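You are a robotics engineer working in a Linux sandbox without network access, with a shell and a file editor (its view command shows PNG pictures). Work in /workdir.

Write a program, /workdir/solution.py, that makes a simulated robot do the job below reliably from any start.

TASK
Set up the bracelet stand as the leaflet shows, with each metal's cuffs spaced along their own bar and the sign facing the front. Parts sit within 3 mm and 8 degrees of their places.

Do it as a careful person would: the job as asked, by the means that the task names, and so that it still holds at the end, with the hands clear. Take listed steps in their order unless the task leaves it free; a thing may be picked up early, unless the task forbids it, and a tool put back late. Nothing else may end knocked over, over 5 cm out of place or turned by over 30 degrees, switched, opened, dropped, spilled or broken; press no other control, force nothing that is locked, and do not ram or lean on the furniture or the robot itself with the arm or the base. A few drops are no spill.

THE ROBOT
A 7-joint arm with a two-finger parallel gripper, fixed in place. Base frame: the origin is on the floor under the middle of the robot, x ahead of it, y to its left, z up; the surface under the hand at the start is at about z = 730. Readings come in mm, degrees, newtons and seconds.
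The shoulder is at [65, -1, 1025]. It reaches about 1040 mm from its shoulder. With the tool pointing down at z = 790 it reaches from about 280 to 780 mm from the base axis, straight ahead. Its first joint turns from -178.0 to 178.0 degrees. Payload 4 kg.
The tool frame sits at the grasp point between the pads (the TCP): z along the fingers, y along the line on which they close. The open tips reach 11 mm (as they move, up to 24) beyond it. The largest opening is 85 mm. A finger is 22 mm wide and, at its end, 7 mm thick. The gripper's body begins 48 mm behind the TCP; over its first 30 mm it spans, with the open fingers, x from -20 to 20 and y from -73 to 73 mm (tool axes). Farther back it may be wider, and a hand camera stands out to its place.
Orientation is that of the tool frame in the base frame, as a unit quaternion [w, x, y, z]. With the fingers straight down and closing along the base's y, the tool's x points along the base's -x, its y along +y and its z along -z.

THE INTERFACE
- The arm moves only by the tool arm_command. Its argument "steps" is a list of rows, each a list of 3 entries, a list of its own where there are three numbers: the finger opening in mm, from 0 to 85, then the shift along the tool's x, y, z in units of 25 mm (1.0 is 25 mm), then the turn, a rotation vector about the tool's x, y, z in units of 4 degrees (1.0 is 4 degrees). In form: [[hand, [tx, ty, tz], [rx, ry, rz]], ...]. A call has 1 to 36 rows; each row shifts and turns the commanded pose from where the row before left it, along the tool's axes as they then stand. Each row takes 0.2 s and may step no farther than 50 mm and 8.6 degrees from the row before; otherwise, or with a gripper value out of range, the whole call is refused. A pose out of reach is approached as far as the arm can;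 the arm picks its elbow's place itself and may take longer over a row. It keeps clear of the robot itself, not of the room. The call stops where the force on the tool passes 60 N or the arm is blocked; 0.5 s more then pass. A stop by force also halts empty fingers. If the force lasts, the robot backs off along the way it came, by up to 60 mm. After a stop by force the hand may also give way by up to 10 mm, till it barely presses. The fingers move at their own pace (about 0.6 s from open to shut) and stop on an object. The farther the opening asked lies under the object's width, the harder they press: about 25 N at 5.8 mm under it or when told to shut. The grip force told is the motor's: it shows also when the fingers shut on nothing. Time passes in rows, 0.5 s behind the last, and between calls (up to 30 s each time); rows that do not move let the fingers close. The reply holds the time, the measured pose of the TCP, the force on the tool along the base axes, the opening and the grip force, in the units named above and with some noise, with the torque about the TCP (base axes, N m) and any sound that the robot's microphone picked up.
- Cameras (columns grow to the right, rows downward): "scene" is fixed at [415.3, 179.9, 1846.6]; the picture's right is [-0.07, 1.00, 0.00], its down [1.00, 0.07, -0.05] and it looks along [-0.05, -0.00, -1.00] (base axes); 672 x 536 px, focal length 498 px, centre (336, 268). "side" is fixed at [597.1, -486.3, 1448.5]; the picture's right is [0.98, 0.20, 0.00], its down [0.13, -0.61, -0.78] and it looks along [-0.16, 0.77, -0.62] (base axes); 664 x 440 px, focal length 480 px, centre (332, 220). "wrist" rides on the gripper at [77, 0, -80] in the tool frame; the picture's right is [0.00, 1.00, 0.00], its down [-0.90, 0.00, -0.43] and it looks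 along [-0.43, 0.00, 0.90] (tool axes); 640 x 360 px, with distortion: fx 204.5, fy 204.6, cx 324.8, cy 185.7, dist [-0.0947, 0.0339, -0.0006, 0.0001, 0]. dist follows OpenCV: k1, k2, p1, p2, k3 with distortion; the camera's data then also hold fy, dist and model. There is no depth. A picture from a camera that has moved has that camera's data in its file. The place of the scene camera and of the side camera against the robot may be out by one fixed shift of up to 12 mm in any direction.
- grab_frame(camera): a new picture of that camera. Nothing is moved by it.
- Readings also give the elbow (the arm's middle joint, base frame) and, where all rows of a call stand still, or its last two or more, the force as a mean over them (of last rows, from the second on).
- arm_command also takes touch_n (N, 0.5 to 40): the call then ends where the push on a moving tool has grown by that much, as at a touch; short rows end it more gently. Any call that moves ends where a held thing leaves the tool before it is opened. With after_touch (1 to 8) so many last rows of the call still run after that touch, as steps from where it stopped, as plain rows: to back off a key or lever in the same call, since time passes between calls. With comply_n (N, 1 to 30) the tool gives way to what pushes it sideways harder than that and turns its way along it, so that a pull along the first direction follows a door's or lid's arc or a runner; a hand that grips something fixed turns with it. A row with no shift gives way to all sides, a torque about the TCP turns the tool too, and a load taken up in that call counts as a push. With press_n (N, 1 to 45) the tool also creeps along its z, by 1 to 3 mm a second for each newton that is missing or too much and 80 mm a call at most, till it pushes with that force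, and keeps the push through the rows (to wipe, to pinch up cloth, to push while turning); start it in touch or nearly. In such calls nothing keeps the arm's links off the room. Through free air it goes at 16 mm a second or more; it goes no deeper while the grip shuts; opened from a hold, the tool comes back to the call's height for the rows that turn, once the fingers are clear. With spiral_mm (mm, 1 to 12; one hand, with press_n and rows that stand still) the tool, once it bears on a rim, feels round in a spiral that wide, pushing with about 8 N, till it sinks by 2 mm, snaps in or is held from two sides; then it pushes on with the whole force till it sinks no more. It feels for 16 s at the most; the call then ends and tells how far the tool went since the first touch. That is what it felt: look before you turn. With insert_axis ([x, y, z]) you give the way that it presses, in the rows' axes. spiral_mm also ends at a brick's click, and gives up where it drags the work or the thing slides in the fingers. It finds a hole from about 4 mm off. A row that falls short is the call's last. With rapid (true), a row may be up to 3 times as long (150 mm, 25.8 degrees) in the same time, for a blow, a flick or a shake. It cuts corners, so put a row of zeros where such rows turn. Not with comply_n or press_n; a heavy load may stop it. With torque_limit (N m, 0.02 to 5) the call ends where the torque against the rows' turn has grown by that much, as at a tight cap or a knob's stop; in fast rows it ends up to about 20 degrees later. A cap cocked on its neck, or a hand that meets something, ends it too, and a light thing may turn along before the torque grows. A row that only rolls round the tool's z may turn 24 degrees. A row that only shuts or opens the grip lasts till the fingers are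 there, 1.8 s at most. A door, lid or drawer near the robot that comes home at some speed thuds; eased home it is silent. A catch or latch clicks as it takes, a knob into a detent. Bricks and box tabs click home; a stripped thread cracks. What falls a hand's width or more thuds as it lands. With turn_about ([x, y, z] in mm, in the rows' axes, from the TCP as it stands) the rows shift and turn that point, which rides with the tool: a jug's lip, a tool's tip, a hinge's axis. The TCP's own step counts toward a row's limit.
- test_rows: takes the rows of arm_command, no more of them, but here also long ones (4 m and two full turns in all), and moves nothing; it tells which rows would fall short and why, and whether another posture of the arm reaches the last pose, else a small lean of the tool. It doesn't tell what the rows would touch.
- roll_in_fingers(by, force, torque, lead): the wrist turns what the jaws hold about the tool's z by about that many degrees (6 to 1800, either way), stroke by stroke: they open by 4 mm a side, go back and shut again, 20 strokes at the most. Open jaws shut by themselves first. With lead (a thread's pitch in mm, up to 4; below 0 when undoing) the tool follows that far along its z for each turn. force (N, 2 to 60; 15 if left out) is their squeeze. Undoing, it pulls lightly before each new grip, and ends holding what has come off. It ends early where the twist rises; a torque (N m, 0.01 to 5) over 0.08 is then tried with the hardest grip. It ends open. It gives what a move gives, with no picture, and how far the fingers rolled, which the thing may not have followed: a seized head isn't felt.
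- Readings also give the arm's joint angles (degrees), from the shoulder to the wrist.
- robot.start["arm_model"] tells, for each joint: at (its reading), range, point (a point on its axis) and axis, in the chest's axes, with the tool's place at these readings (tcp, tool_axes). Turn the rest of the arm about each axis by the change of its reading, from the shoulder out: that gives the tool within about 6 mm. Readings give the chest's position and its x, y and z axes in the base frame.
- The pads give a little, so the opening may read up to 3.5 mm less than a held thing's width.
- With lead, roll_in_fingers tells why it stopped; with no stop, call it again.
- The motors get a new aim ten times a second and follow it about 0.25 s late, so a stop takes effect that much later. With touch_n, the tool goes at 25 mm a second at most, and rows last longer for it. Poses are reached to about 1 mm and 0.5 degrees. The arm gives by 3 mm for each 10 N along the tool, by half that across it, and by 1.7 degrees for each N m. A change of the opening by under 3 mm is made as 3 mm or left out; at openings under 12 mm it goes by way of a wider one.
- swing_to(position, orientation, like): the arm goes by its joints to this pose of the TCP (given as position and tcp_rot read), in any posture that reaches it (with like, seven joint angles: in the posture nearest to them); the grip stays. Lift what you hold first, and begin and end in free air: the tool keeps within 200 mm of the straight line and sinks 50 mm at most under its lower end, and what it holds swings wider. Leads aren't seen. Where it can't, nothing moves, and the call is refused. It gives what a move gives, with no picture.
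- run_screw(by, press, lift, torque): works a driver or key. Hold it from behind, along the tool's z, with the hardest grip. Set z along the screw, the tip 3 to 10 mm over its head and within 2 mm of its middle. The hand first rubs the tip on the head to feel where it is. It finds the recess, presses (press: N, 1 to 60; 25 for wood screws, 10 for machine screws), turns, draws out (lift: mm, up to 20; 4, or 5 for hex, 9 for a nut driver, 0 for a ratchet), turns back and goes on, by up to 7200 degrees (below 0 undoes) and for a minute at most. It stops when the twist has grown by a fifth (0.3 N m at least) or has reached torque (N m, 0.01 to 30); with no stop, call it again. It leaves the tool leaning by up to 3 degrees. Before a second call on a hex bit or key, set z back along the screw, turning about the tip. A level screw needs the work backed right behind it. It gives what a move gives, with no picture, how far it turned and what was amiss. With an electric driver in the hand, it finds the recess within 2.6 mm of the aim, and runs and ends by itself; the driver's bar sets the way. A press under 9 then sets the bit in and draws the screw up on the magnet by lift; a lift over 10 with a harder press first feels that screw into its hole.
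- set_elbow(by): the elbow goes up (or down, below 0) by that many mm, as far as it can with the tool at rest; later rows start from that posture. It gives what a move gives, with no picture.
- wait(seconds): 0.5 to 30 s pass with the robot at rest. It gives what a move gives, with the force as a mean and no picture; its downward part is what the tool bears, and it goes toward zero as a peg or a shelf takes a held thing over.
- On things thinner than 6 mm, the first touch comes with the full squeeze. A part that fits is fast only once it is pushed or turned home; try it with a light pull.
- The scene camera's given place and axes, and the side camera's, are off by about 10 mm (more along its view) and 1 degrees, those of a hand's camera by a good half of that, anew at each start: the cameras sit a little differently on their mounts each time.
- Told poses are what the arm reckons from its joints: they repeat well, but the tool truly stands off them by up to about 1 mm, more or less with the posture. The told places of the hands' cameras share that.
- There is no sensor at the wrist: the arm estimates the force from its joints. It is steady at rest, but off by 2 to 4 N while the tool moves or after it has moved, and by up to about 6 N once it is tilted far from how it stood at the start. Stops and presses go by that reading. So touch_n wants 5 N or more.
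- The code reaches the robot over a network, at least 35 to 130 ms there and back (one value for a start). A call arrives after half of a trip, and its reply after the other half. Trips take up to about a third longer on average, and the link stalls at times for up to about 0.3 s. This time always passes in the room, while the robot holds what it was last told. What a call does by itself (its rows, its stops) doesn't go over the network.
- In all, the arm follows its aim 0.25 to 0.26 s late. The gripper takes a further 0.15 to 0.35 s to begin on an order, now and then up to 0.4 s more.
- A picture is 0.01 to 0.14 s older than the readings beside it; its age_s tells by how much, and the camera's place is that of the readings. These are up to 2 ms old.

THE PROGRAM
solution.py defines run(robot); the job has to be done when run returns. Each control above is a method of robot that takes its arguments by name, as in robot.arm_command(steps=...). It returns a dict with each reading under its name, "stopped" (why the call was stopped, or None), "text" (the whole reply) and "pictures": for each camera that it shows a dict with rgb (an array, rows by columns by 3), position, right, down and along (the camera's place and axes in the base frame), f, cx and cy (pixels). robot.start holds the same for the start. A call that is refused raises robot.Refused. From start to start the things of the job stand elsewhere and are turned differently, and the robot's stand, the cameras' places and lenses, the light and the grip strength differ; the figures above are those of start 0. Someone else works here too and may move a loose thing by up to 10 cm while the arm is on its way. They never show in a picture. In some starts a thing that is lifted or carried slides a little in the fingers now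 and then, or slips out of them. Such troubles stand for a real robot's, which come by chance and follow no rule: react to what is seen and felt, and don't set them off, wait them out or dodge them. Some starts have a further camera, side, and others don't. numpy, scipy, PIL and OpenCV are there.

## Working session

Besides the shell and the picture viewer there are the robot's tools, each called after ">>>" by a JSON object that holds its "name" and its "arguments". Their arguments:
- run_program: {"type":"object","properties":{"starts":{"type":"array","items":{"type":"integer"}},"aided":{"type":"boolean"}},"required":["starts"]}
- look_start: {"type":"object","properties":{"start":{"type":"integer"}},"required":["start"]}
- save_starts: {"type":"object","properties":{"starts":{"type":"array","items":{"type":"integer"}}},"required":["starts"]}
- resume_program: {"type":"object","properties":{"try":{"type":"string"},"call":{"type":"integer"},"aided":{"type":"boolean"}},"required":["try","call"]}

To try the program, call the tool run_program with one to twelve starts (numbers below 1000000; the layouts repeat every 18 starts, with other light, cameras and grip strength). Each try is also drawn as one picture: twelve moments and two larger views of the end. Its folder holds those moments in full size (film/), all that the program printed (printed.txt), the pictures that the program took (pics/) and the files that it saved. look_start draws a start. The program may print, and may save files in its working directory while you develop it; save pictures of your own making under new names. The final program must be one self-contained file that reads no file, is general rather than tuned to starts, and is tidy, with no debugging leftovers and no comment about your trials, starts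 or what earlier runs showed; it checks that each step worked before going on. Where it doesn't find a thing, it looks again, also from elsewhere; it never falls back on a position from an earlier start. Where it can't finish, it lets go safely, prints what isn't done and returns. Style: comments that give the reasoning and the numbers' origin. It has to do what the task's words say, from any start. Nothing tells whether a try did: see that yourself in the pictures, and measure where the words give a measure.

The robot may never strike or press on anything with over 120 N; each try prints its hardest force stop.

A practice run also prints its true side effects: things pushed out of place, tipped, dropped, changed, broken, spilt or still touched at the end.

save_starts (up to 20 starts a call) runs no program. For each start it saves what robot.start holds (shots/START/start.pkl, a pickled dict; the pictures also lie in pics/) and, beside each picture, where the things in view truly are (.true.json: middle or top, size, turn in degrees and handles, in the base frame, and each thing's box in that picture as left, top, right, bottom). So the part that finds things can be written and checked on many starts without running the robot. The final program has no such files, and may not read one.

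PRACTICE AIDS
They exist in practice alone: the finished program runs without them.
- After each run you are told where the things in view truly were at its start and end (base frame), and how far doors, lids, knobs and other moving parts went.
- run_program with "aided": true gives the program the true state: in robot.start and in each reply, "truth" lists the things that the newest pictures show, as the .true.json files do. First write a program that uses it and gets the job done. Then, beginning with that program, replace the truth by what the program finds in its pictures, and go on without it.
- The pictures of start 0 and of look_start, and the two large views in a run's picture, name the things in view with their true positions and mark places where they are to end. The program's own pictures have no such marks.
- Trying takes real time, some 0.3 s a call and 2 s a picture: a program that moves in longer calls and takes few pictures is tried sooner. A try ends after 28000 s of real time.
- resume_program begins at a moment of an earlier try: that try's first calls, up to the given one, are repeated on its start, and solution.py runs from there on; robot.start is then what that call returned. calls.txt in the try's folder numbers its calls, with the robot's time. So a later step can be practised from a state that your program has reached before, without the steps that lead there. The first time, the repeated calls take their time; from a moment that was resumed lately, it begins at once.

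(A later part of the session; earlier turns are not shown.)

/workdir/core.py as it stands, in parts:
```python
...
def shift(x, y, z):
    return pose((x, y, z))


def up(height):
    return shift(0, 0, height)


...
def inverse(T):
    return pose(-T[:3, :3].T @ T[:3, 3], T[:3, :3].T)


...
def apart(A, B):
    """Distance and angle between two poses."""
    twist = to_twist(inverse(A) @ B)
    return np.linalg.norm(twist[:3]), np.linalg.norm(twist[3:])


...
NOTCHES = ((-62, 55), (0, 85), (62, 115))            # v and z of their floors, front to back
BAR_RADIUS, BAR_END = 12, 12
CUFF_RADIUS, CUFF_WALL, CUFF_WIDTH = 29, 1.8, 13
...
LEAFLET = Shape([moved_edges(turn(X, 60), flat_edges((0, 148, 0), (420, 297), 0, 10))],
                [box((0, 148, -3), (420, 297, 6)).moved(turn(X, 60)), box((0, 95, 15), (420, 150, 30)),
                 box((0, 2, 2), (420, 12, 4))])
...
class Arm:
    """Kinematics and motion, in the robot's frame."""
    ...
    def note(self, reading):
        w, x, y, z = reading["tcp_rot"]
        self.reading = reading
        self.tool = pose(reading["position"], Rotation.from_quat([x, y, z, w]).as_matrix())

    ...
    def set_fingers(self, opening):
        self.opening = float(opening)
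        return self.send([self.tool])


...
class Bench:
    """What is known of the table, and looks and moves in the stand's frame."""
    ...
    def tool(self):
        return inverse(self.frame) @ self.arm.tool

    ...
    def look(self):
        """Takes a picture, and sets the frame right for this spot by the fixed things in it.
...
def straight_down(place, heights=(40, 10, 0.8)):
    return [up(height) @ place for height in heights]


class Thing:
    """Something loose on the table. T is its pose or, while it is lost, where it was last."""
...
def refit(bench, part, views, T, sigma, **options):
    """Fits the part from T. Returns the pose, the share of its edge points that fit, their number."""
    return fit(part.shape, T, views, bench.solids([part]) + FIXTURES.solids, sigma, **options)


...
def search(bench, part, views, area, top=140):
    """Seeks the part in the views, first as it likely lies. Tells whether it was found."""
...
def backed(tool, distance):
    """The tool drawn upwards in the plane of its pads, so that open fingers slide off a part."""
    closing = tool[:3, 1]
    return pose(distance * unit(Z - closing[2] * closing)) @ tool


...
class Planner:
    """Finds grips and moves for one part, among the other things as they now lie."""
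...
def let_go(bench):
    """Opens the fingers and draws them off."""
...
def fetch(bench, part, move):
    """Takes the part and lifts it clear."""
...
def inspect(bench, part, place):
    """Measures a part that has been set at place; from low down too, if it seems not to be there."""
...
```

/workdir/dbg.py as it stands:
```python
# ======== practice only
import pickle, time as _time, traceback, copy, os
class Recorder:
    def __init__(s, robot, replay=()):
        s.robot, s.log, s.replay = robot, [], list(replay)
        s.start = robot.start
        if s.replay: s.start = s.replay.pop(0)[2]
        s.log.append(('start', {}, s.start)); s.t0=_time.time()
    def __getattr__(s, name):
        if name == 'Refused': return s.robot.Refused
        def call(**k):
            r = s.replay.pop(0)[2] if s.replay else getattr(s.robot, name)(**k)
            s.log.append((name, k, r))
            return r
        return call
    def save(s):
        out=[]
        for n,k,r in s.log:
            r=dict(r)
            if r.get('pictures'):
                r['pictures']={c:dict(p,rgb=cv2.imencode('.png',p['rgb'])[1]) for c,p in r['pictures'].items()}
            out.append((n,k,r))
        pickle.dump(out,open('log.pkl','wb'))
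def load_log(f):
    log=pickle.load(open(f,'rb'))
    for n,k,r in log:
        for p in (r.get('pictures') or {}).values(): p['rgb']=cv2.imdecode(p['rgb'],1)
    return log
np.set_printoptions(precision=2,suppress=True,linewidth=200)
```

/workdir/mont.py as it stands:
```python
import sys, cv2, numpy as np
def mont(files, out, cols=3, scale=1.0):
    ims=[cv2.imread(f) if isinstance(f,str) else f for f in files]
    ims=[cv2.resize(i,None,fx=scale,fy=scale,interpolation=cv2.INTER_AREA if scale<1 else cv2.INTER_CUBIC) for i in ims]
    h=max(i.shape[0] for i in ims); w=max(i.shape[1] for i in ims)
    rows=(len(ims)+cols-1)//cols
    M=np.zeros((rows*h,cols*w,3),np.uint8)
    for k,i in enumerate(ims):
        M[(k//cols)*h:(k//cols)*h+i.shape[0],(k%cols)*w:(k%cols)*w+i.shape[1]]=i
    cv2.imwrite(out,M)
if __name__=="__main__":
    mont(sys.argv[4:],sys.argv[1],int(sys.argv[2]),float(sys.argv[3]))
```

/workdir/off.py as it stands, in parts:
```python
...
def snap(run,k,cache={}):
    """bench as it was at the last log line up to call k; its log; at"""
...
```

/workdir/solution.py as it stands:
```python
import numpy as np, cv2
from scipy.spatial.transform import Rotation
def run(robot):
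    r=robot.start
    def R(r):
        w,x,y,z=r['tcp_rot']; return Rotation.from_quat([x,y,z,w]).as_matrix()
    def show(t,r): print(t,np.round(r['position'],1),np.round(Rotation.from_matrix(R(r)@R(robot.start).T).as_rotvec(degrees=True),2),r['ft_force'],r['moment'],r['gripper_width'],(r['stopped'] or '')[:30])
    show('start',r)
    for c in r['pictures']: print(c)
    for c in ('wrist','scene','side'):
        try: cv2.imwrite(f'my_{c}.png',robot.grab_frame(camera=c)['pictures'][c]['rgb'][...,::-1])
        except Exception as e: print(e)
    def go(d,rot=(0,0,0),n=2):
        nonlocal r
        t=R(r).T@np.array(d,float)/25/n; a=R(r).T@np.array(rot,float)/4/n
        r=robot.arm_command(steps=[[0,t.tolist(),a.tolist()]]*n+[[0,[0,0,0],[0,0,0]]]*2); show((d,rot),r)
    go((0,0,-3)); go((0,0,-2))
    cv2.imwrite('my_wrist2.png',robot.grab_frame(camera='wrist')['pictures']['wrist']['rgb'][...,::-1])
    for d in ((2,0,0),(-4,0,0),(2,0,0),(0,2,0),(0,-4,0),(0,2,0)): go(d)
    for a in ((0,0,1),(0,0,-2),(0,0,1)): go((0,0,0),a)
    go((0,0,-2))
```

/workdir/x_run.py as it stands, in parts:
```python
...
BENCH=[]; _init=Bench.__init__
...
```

```bash
cd /workdir && cat > t57.py <<'E'
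import glob,re,numpy as np
np.set_printoptions(precision=2,suppress=True,linewidth=200)
for f in sorted(glob.glob('runs/0[01]*/log.txt')+glob.glob('runs/0[01]*/printed.txt')):
    run=f.split('/')[1]
    if int(run[:3])>14: continue
    v=[]
    for l in open(f):
        m=re.search(r'inspect .*cuff \[(.*?)\] ([\d.]+)',l)
        if m and float(m.group(2))>.75: v.append(float(m.group(1).split()[1]))
    if v: print(run,f[-7:],np.array(v))
E
python3 t57.py; ls -la --time-style=full-iso e2.py runs | awk '{print $7,$9}' | cut -c1-8,19- | tr '\n' ' ' | cut -c1-1500
```

```text
014_start22 log.txt [-0.93  0.02  0.67 -0.7  -1.17 -1.22  0.47 -0.3 ]
014_start26 log.txt [ 0.4  -0.26]
014_start30 log.txt [-0.13 -0.8   0.19 -0.03  1.04  0.78 -1.43 -0.79]
06:19:50 e2.py       03:52:56 . 04:05:23 .. 10:33:09 002_start7 10:33:16 003_start7 10:33:16 004_start7 10:33:16 005_start7 10:33:16 006_start0 10:33:16 007_start7 10:33:25 008_start2 10:33:25 008_start6 10:33:25 009_start0 10:33:25 009_start1 10:33:25 009_start10 10:33:25 009_start11 10:33:25 009_start12 10:33:25 009_start3 10:33:25 009_start4 10:33:25 009_start5 10:33:25 009_start6 10:33:25 009_start7 10:33:25 009_start8 10:33:25 009_start9 10:33:25 010_start13 10:33:25 010_start14 10:33:25 010_start15 10:33:25 010_start16 10:33:25 010_start17 10:33:25 010_start2 10:33:41 011_start0 10:33:42 011_start7 10:33:41 012_start1 10:33:41 012_start2 10:33:41 012_start3 10:33:41 012_start4 10:33:41 012_start5 10:33:41 012_start6 10:33:41 012_start7 10:33:41 012_start9 10:33:41 013_start0 10:33:41 013_start1 10:33:41 013_start10 10:33:41 013_start13 10:33:41 013_start16 10:33:41 013_start4 10:33:53 014_start19 10:33:50 014_start22 10:33:50 014_start23 10:33:50 014_start24 10:33:50 014_start26 10:33:50 014_start27 10:33:50 014_start29 10:33:53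 014_start30 10:33:58 015_start31 10:33:53 015_start32 10:33:53 015_start33 10:33:53 015_start34 10:33:58 016_start35 10:33:58 016_start44 10:33:58 016_start45 10:33:58 016_start48 10:34:00 017_start44 10:34:00 017_start45 10:34:00 017_start48 10:34:04 018_start0 10:34:03 018_start1 10:34:03 018_start5 10:34:03 018_start6 21:19:17 019_start0 21:19:14 019_start11 21:13:16 019_start13 21:12:20 019_start6 23:21:26 020_start16 23:07:10 020_start3 23:
```

```bash
cd /workdir && cat build.py x_run.py; cat > mkstate.py <<'E'
"""mkstate.py RUN K -> x_state.py with resume(robot) giving a bench as at that call"""
from off import *
run,k=sys.argv[1],int(sys.argv[2])
b,lg,at=snap(run,k)
L=lambda a:None if a is None else np.asarray(a).tolist()
st=lg[0][2]
keep={x:st[x] for x in ('arm_model','chest position','chest axes','position','tcp_rot')}
open('x_state.py','w').write(f'''
def resumed(robot):
    b=Bench.__new__(Bench); b.robot=robot
    class R: start=dict(robot.start,**{keep!r})
    b.arm=Arm(R); b.arm.robot=robot; b.arm.note(robot.wait(seconds=0.5)); b.arm.opening=float(round(b.arm.width))
    b.told_mount=np.array({L(b.told_mount)}); b.mount_error=np.array({L(b.mount_error)})
    b.frame=np.array({L(b.frame)}); b.surveyed_frame=np.array({L(b.surveyed_frame)})
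    b.held=b.grip=b.in_hand=b.as_seen=b.load=b.way_out=None; b.things=[]
    for c,n,T,lost in {[(type(t).__name__,t.name,L(t.T),t.lost) for t in b.things]!r}:
        t=Thing(n,LEAFLET,np.array(T)) if c=='Thing' else globals()[c](n,np.array(T)); t.lost=lost; b.things.append(t)
    return b
''')
for t in b.things: print(t.name,t.T[:3,3].round(0),t.lost)
E
OMP_NUM_THREADS=1 python3 mkstate.py 022_start14 356
```

```text
import glob,sys,re
s='\n\n'.join(open(f).read().rstrip('\n')+'\n' for f in sorted(glob.glob('/workdir/src/[a-y]_*.py')))
open('/workdir/core.py','w').write(s+'\ndef log(*a): print(*a)\n')
if len(sys.argv)>1 and sys.argv[1]=='final': open('/workdir/solution.py','w').write(''.join(l for l in s.splitlines(True) if '# DBG' not in l))
elif len(sys.argv)>1: open('/workdir/solution.py','w').write(s+'\n\n'+'\n'.join(open(f).read() for f in sys.argv[1:]))
LOG=[]; SNAPS={}
def log(*a):
    LOG.append(f'[{len(REC.log)-1}] '+' '.join(str(x) for x in a))
    open('log.txt','w').write('\n'.join(LOG)+'\n')
    b=BENCH[0]
    SNAPS.setdefault(len(REC.log)-1,dict(frame=b.frame,surveyed=b.surveyed_frame,mount=b.mount_error,things=[(type(t).__name__,t.name,t.T,t.lost) for t in b.things]))
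    pickle.dump(SNAPS,open('snaps.pkl','wb'))
BENCH=[]; _init=Bench.__init__
def _i(s,r): _init(s,r); BENCH[:]=[s]
Bench.__init__=_i
_run=run
def run(robot):
    global REC
    REC=Recorder(robot)
    try: _run(REC)
    except Exception: traceback.print_exc(file=__import__('sys').stdout)
    REC.save()
side [100.  -0.   1.] False
side [-100.   -0.    1.] False
bar [-0. -0. 92.] False
bar [  1.  62. 122.] False
bar [ -0. -62.  63.] False
copper cuff [287. -70.  17.] False
aluminium cuff [-55.  62. 106.] False
brass cuff [-55.  -0.  76.] False
brass cuff [-0.  1. 76.] False
copper cuff [335.  30.  17.] False
aluminium cuff [  2.  61. 106.] False
aluminium cuff [ 56.  61. 106.] False
brass cuff [55.  1. 77.] False
copper cuff [383. 130.  17.] False
sign [-237. -101.  -17.] False
leaflet [ 36. 290. -27.] False
post [216. 227. -14.] False
brass ring [-83. 162. -14.] False
silver ring [ 299. -159.  -24.] False
```

```bash
cd /workdir && cat > x_cuff.py <<'E'
def run(robot):
    b=resumed(robot); BENCH[:]=[b]
    cuffs=[t for t in b.things if t.name=='brass cuff']
    v,floor=NOTCHES[1]; z=floor+BAR_END/2+BAR_RADIUS+CUFF_WALL-CUFF_RADIUS
    cuff=cuffs[2]; place0=shift(55,0,z)
    inspect(b,cuff,place0)
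    for rep in range(3):
      for h in (0.3,-1.5):
        for dv in (-1.5,-0.5,0.5,1.5):
            try:
                move=Planner(b,cuff).move(cuff.T,place0,[[up(2.5)@cuff.T]])
                place=min((place0@t for t in cuff.twins),key=lambda t:apart(t,cuff.T)[1])
                fetch(b,cuff,move)
                b.move([T@inverse(b.in_hand) for T in straight_down(shift(0,dv,0)@place,(2.5,h))],2)
                held=(b.tool@b.in_hand)[:3,3]-place[:3,3]
                seen=refit(b,cuff,[b.look()],b.tool@b.in_hand,cuff.seated_play)[0][:3,3]-place[:3,3]
                b.arm.set_fingers(b.grip.opening); cuff.T,b.held=b.tool@b.in_hand,None
                opened=refit(b,cuff,[b.look()],place,cuff.seated_play)[0][:3,3]-place[:3,3]
                b.move([backed(b.tool,cuff.overlook)],15)
                inspect(b,cuff,place)
                print(h,dv,'held',held,'seen',seen[1].round(2),'opened',opened[1].round(2),'end',cuff.T[:3,3]-place[:3,3])
            except Trouble as t:
                print(t); return
E
python3 build.py dbg.py x_state.py x_cuff.py x_run.py
```

```text
(no output)
```

>>> {"name": "resume_program", "arguments": {"try": "022_start14", "call": 356}}

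```text
start 14: the program ran to its end; ended at 1069 s after 342 calls; force stops 0; side effects: none; picture: runs/024_start14/film.png
truly, at the start (base frame, mm): stepped side middle [111.0, 654.0, 811.0], turned -45.0 degrees; stepped side middle [145.0, 620.0, 811.0], turned -45.0 degrees; velvet bar middle [175.0, 576.0, 751.0], turned 45.0 degrees; velvet bar middle [214.0, 537.0, 751.0], turned 45.0 degrees; velvet bar middle [252.0, 499.0, 751.0], turned 45.0 degrees; copper cuff middle [586.0, 122.0, 776.0], turned -45.0 degrees; copper cuff middle [482.0, 86.0, 776.0], turned -45.0 degrees; copper cuff middle [691.0, 159.0, 776.0], turned -45.0 degrees; brass cuff middle [549.0, 18.0, 776.0], turned -45.0 degrees; brass cuff middle [552.0, 156.0, 776.0], turned -45.0 degrees; brass cuff middle [657.0, 193.0, 776.0], turned -45.0 degrees; aluminium cuff middle [623.0, 227.0, 776.0], turned -45.0 degrees; aluminium cuff middle [620.0, 88.0, 776.0], turned -45.0 degrees; aluminium cuff middle [515.0, 52.0, 776.0], turned -45.0 degrees; shop sign middle [88.0, 433.0, 760.0], turned -45.0 degrees; ring post middle [641.0, 345.0, 767.0], turned 140.0 degrees
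truly, at the end (base frame, mm): stepped side middle [257.0, 409.0, 816.0], turned -45.0 degrees; stepped side middle [398.0, 267.0, 816.0], turned -45.0 degrees; velvet bar middle [284.0, 294.0, 818.0], turned 135.0 degrees; velvet bar middle [373.0, 381.0, 878.0], turned 135.0 degrees; velvet bar middle [328.0, 338.0, 848.0], turned 135.0 degrees; copper cuff middle [586.0, 122.0, 776.0], turned -45.0 degrees; copper cuff middle [482.0, 86.0, 776.0], turned -45.0 degrees; copper cuff middle [691.0, 159.0, 776.0], turned -45.0 degrees; brass cuff middle [289.0, 377.0, 835.0], turned -45.0 degrees; brass cuff middle [327.0, 338.0, 835.0], turned -45.0 degrees; brass cuff middle [368.0, 301.0, 835.0], turned -45.0 degrees; aluminium cuff middle [411.0, 342.0, 865.0], turned -45.0 degrees; aluminium cuff middle [372.0, 380.0, 865.0], turned -45.0 degrees; aluminium cuff middle [333.0, 421.0, 865.0], turned -45.0 degrees; shop sign middle [88.0, 433.0, 760.0], turned -45.0 degrees; ring post middle [641.0, 345.0, 767.0], turned 140.0 degrees
0.3 -1.5 held [ 0.17 -0.34  0.39] seen 0.13 opened -2.84 end [ 0.21  0.92 -0.05]
0.3 -0.5 held [ 0.07 -0.55  0.74] seen 0.93 opened 0.82 end [-0.23 -1.4  -0.04]
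0.3 0.5 held [-0.67  0.94  0.45] seen 0.28 opened -3.19 end [-0.13 -2.28  0.08]
0.3 1.5 held [-0.58  1.66  0.58] seen 1.03 opened 0.15 end [-0.61  0.47 -0.03]
-1.5 -1.5 held [ 0.22 -1.78 -0.02] seen -2.56 opened 0.3 end [-0.03 -0.11 -0.09]
-1.5 -0.5 held [-0.19 -0.57 -0.82] seen 2.04 opened 1.16 end [-0.06  1.1   0.03]
-1.5 0.5 held [-0.32  1.3  -0.24] seen 2.17 opened 0.95 end [-0.03  0.37 -0.02]
-1.5 1.5 held [-0.06  2.79  0.67] seen 3.78 opened 1.31 end [-0.02  0.63 -0.08]
0.3 -1.5 held [-0.91 -1.8   0.02] seen -1.49 opened 1.71 end [-0.28  1.46  0.01]
0.3 -0.5 held [-1.14 -0.38  0.71] seen -0.95 opened -0.47 end [-0.71 -0.72 -0.02]
0.3 0.5 held [-0.6   0.8   0.25] seen 1.27 opened 0.94 end [-0.46  1.06 -0.03]
0.3 1.5 held [-0.76  1.57  0.44] seen 1.16 opened 0.87 end [-0.3   0.74 -0.02]
-1.5 -1.5 held [-0.04 -0.77  0.22] seen -1.25 opened -0.64 end [ 0.06 -1.13 -0.04]
-1.5 -0.5 held [-0.02 -0.59 -0.59] seen -0.59 opened 0.14 end [-0.06  0.14  0.08]
-1.5 0.5 held [-0.5   0.35  0.01] seen 0.93 opened 0.47 end [-0.13  0.87 -0.1 ]
-1.5 1.5 held [-0.58  1.83  0.36] seen 2.35 opened 1.14 end [-0.42  0.57 -0.03]
0.3 -1.5 held [-0.1  -1.77  0.79] seen -3.04 opened -0.71 end [0.5  0.25 0.05]
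0.3 -0.5 held [-1.12 -0.11  1.93] seen -0.47 opened -0.25 end [-0.77 -0.33 -0.  ]
0.3 0.5 held [-0.22  0.68  0.48] seen 1.83 opened 1.59 end [ 0.52  1.09 -0.09]
0.3 1.5 held [-1.11  1.35  0.28] seen 0.89 opened 1.47 end [-0.84  1.2  -0.11]
-1.5 -1.5 held [-0.22 -0.55  0.  ] seen -1.13 opened -0.34 end [ 0.01 -0.63 -0.05]
-1.5 -0.5 held [-0.16  0.45 -0.28] seen 0.59 opened 0.05 end [-0.01 -0.11 -0.04]
-1.5 0.5 held [-0.46  0.58 -0.25] seen 1.04 opened -0.35 end [-0.05  0.03 -0.09]
-1.5 1.5 held [-0.51  1.48 -0.54] seen 2.71 opened 1.61 end [-0.13  1.23 -0.02]
```

```bash
cd /workdir && cat > x_cuff.py <<'E'
def run(robot):
    b=resumed(robot); BENCH[:]=[b]
    cuffs=[t for t in b.things if t.name=='brass cuff']
    v,floor=NOTCHES[1]; z=floor+BAR_END/2+BAR_RADIUS+CUFF_WALL-CUFF_RADIUS
    cuff=cuffs[2]; place0=shift(55,0,z)
    inspect(b,cuff,place0)
    for rep in range(3):
      for h,dv in ((1.2,1),(0.3,-1),(-1.2,0),(-1.2,0.7)):
            try:
                move=Planner(b,cuff).move(cuff.T,place0,[[up(2.5)@cuff.T]])
                place=min((place0@t for t in cuff.twins),key=lambda t:apart(t,cuff.T)[1])
                fetch(b,cuff,move)
                b.move([T@inverse(b.in_hand) for T in straight_down(shift(0,dv,0)@place,(2.5,h))],2)
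                held=(b.tool@b.in_hand)[:3,3]-place[:3,3]
                let_go(b)
                out=[]
                for w in (0,0,0,0,15,0,0):
                    if w: robot.wait(seconds=w)
                    cuff.T=refit(b,cuff,[b.look()],place,cuff.seated_play)[0]
                    out.append(cuff.T[1,3]-place[1,3])
                print(h,dv,'held',held,'v',np.array(out))
            except Trouble as t:
                print(t); return
E
python3 build.py dbg.py x_state.py x_cuff.py x_run.py
```

```text
(no output)
```

>>> {"name": "resume_program", "arguments": {"try": "022_start14", "call": 356}}

```text
start 14: the program ran to its end; ended at 1105 s after 234 calls; force stops 0; side effects: none; picture: runs/025_start14/film.png
truly, at the start (base frame, mm): stepped side middle [111.0, 654.0, 811.0], turned -45.0 degrees; stepped side middle [145.0, 620.0, 811.0], turned -45.0 degrees; velvet bar middle [175.0, 576.0, 751.0], turned 45.0 degrees; velvet bar middle [214.0, 537.0, 751.0], turned 45.0 degrees; velvet bar middle [252.0, 499.0, 751.0], turned 45.0 degrees; copper cuff middle [586.0, 122.0, 776.0], turned -45.0 degrees; copper cuff middle [482.0, 86.0, 776.0], turned -45.0 degrees; copper cuff middle [691.0, 159.0, 776.0], turned -45.0 degrees; brass cuff middle [549.0, 18.0, 776.0], turned -45.0 degrees; brass cuff middle [552.0, 156.0, 776.0], turned -45.0 degrees; brass cuff middle [657.0, 193.0, 776.0], turned -45.0 degrees; aluminium cuff middle [623.0, 227.0, 776.0], turned -45.0 degrees; aluminium cuff middle [620.0, 88.0, 776.0], turned -45.0 degrees; aluminium cuff middle [515.0, 52.0, 776.0], turned -45.0 degrees; shop sign middle [88.0, 433.0, 760.0], turned -45.0 degrees; ring post middle [641.0, 345.0, 767.0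], turned 140.0 degrees
truly, at the end (base frame, mm): stepped side middle [257.0, 409.0, 816.0], turned -45.0 degrees; stepped side middle [398.0, 266.0, 816.0], turned -45.0 degrees; velvet bar middle [284.0, 294.0, 818.0], turned 135.0 degrees; velvet bar middle [373.0, 381.0, 878.0], turned 135.0 degrees; velvet bar middle [328.0, 338.0, 848.0], turned 135.0 degrees; copper cuff middle [586.0, 122.0, 776.0], turned -45.0 degrees; copper cuff middle [482.0, 86.0, 776.0], turned -45.0 degrees; copper cuff middle [691.0, 159.0, 776.0], turned -45.0 degrees; brass cuff middle [289.0, 377.0, 835.0], turned -45.0 degrees; brass cuff middle [327.0, 337.0, 835.0], turned -45.0 degrees; brass cuff middle [368.0, 300.0, 835.0], turned -44.0 degrees; aluminium cuff middle [411.0, 342.0, 865.0], turned -45.0 degrees; aluminium cuff middle [372.0, 380.0, 865.0], turned -45.0 degrees; aluminium cuff middle [333.0, 421.0, 865.0], turned -45.0 degrees; shop sign middle [88.0, 433.0, 760.0], turned -45.0 degrees; ring post middle [641.0, 345.0, 767.0], turned 140.0 degrees
1.2 1 held [-0.48  0.55  1.27] v [-0.72 -2.11 -0.31 -0.15 -0.8  -0.3  -0.43]
0.3 -1 held [-0.47 -0.76  0.72] v [-0.14  0.03 -0.27 -0.96  0.18  0.24 -0.28]
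-1.2 0 held [-0.11 -0.2  -0.79] v [-1.61 -1.69 -1.73 -1.68 -1.76 -1.74 -1.65]
-1.2 0.7 held [ 0.32  0.15 -1.69] v [0.64 0.65 0.64 0.71 0.71 0.72 0.71]
1.2 1 held [-0.73  1.29  1.68] v [0.88 0.64 0.63 0.65 0.63 0.62 0.67]
0.3 -1 held [ 0.05 -0.8   0.16] v [-0.63 -0.75 -0.65 -0.72 -0.8  -0.75 -0.71]
-1.2 0 held [-0.42  0.28  0.66] v [0.69 0.61 0.82 0.7  0.61 0.53 0.66]
-1.2 0.7 held [-0.14  0.24  0.56] v [0.17 0.19 0.18 0.21 0.14 0.19 0.11]
1.2 1 held [-0.04  0.82  0.9 ] v [1.08 0.9  1.03 1.16 1.06 1.12 1.16]
0.3 -1 held [-0.72 -0.79  0.82] v [-0.83 -0.97 -1.01 -0.98 -0.97 -0.91 -1.  ]
-1.2 0 held [-0.73 -0.59 -0.27] v [-0.06 -0.07 -0.14 -0.08 -0.06 -0.08 -0.43]
-1.2 0.7 held [ 0.28  0.63 -1.4 ] v [1.16 0.82 0.85 0.81 0.89 0.76 1.03]
```

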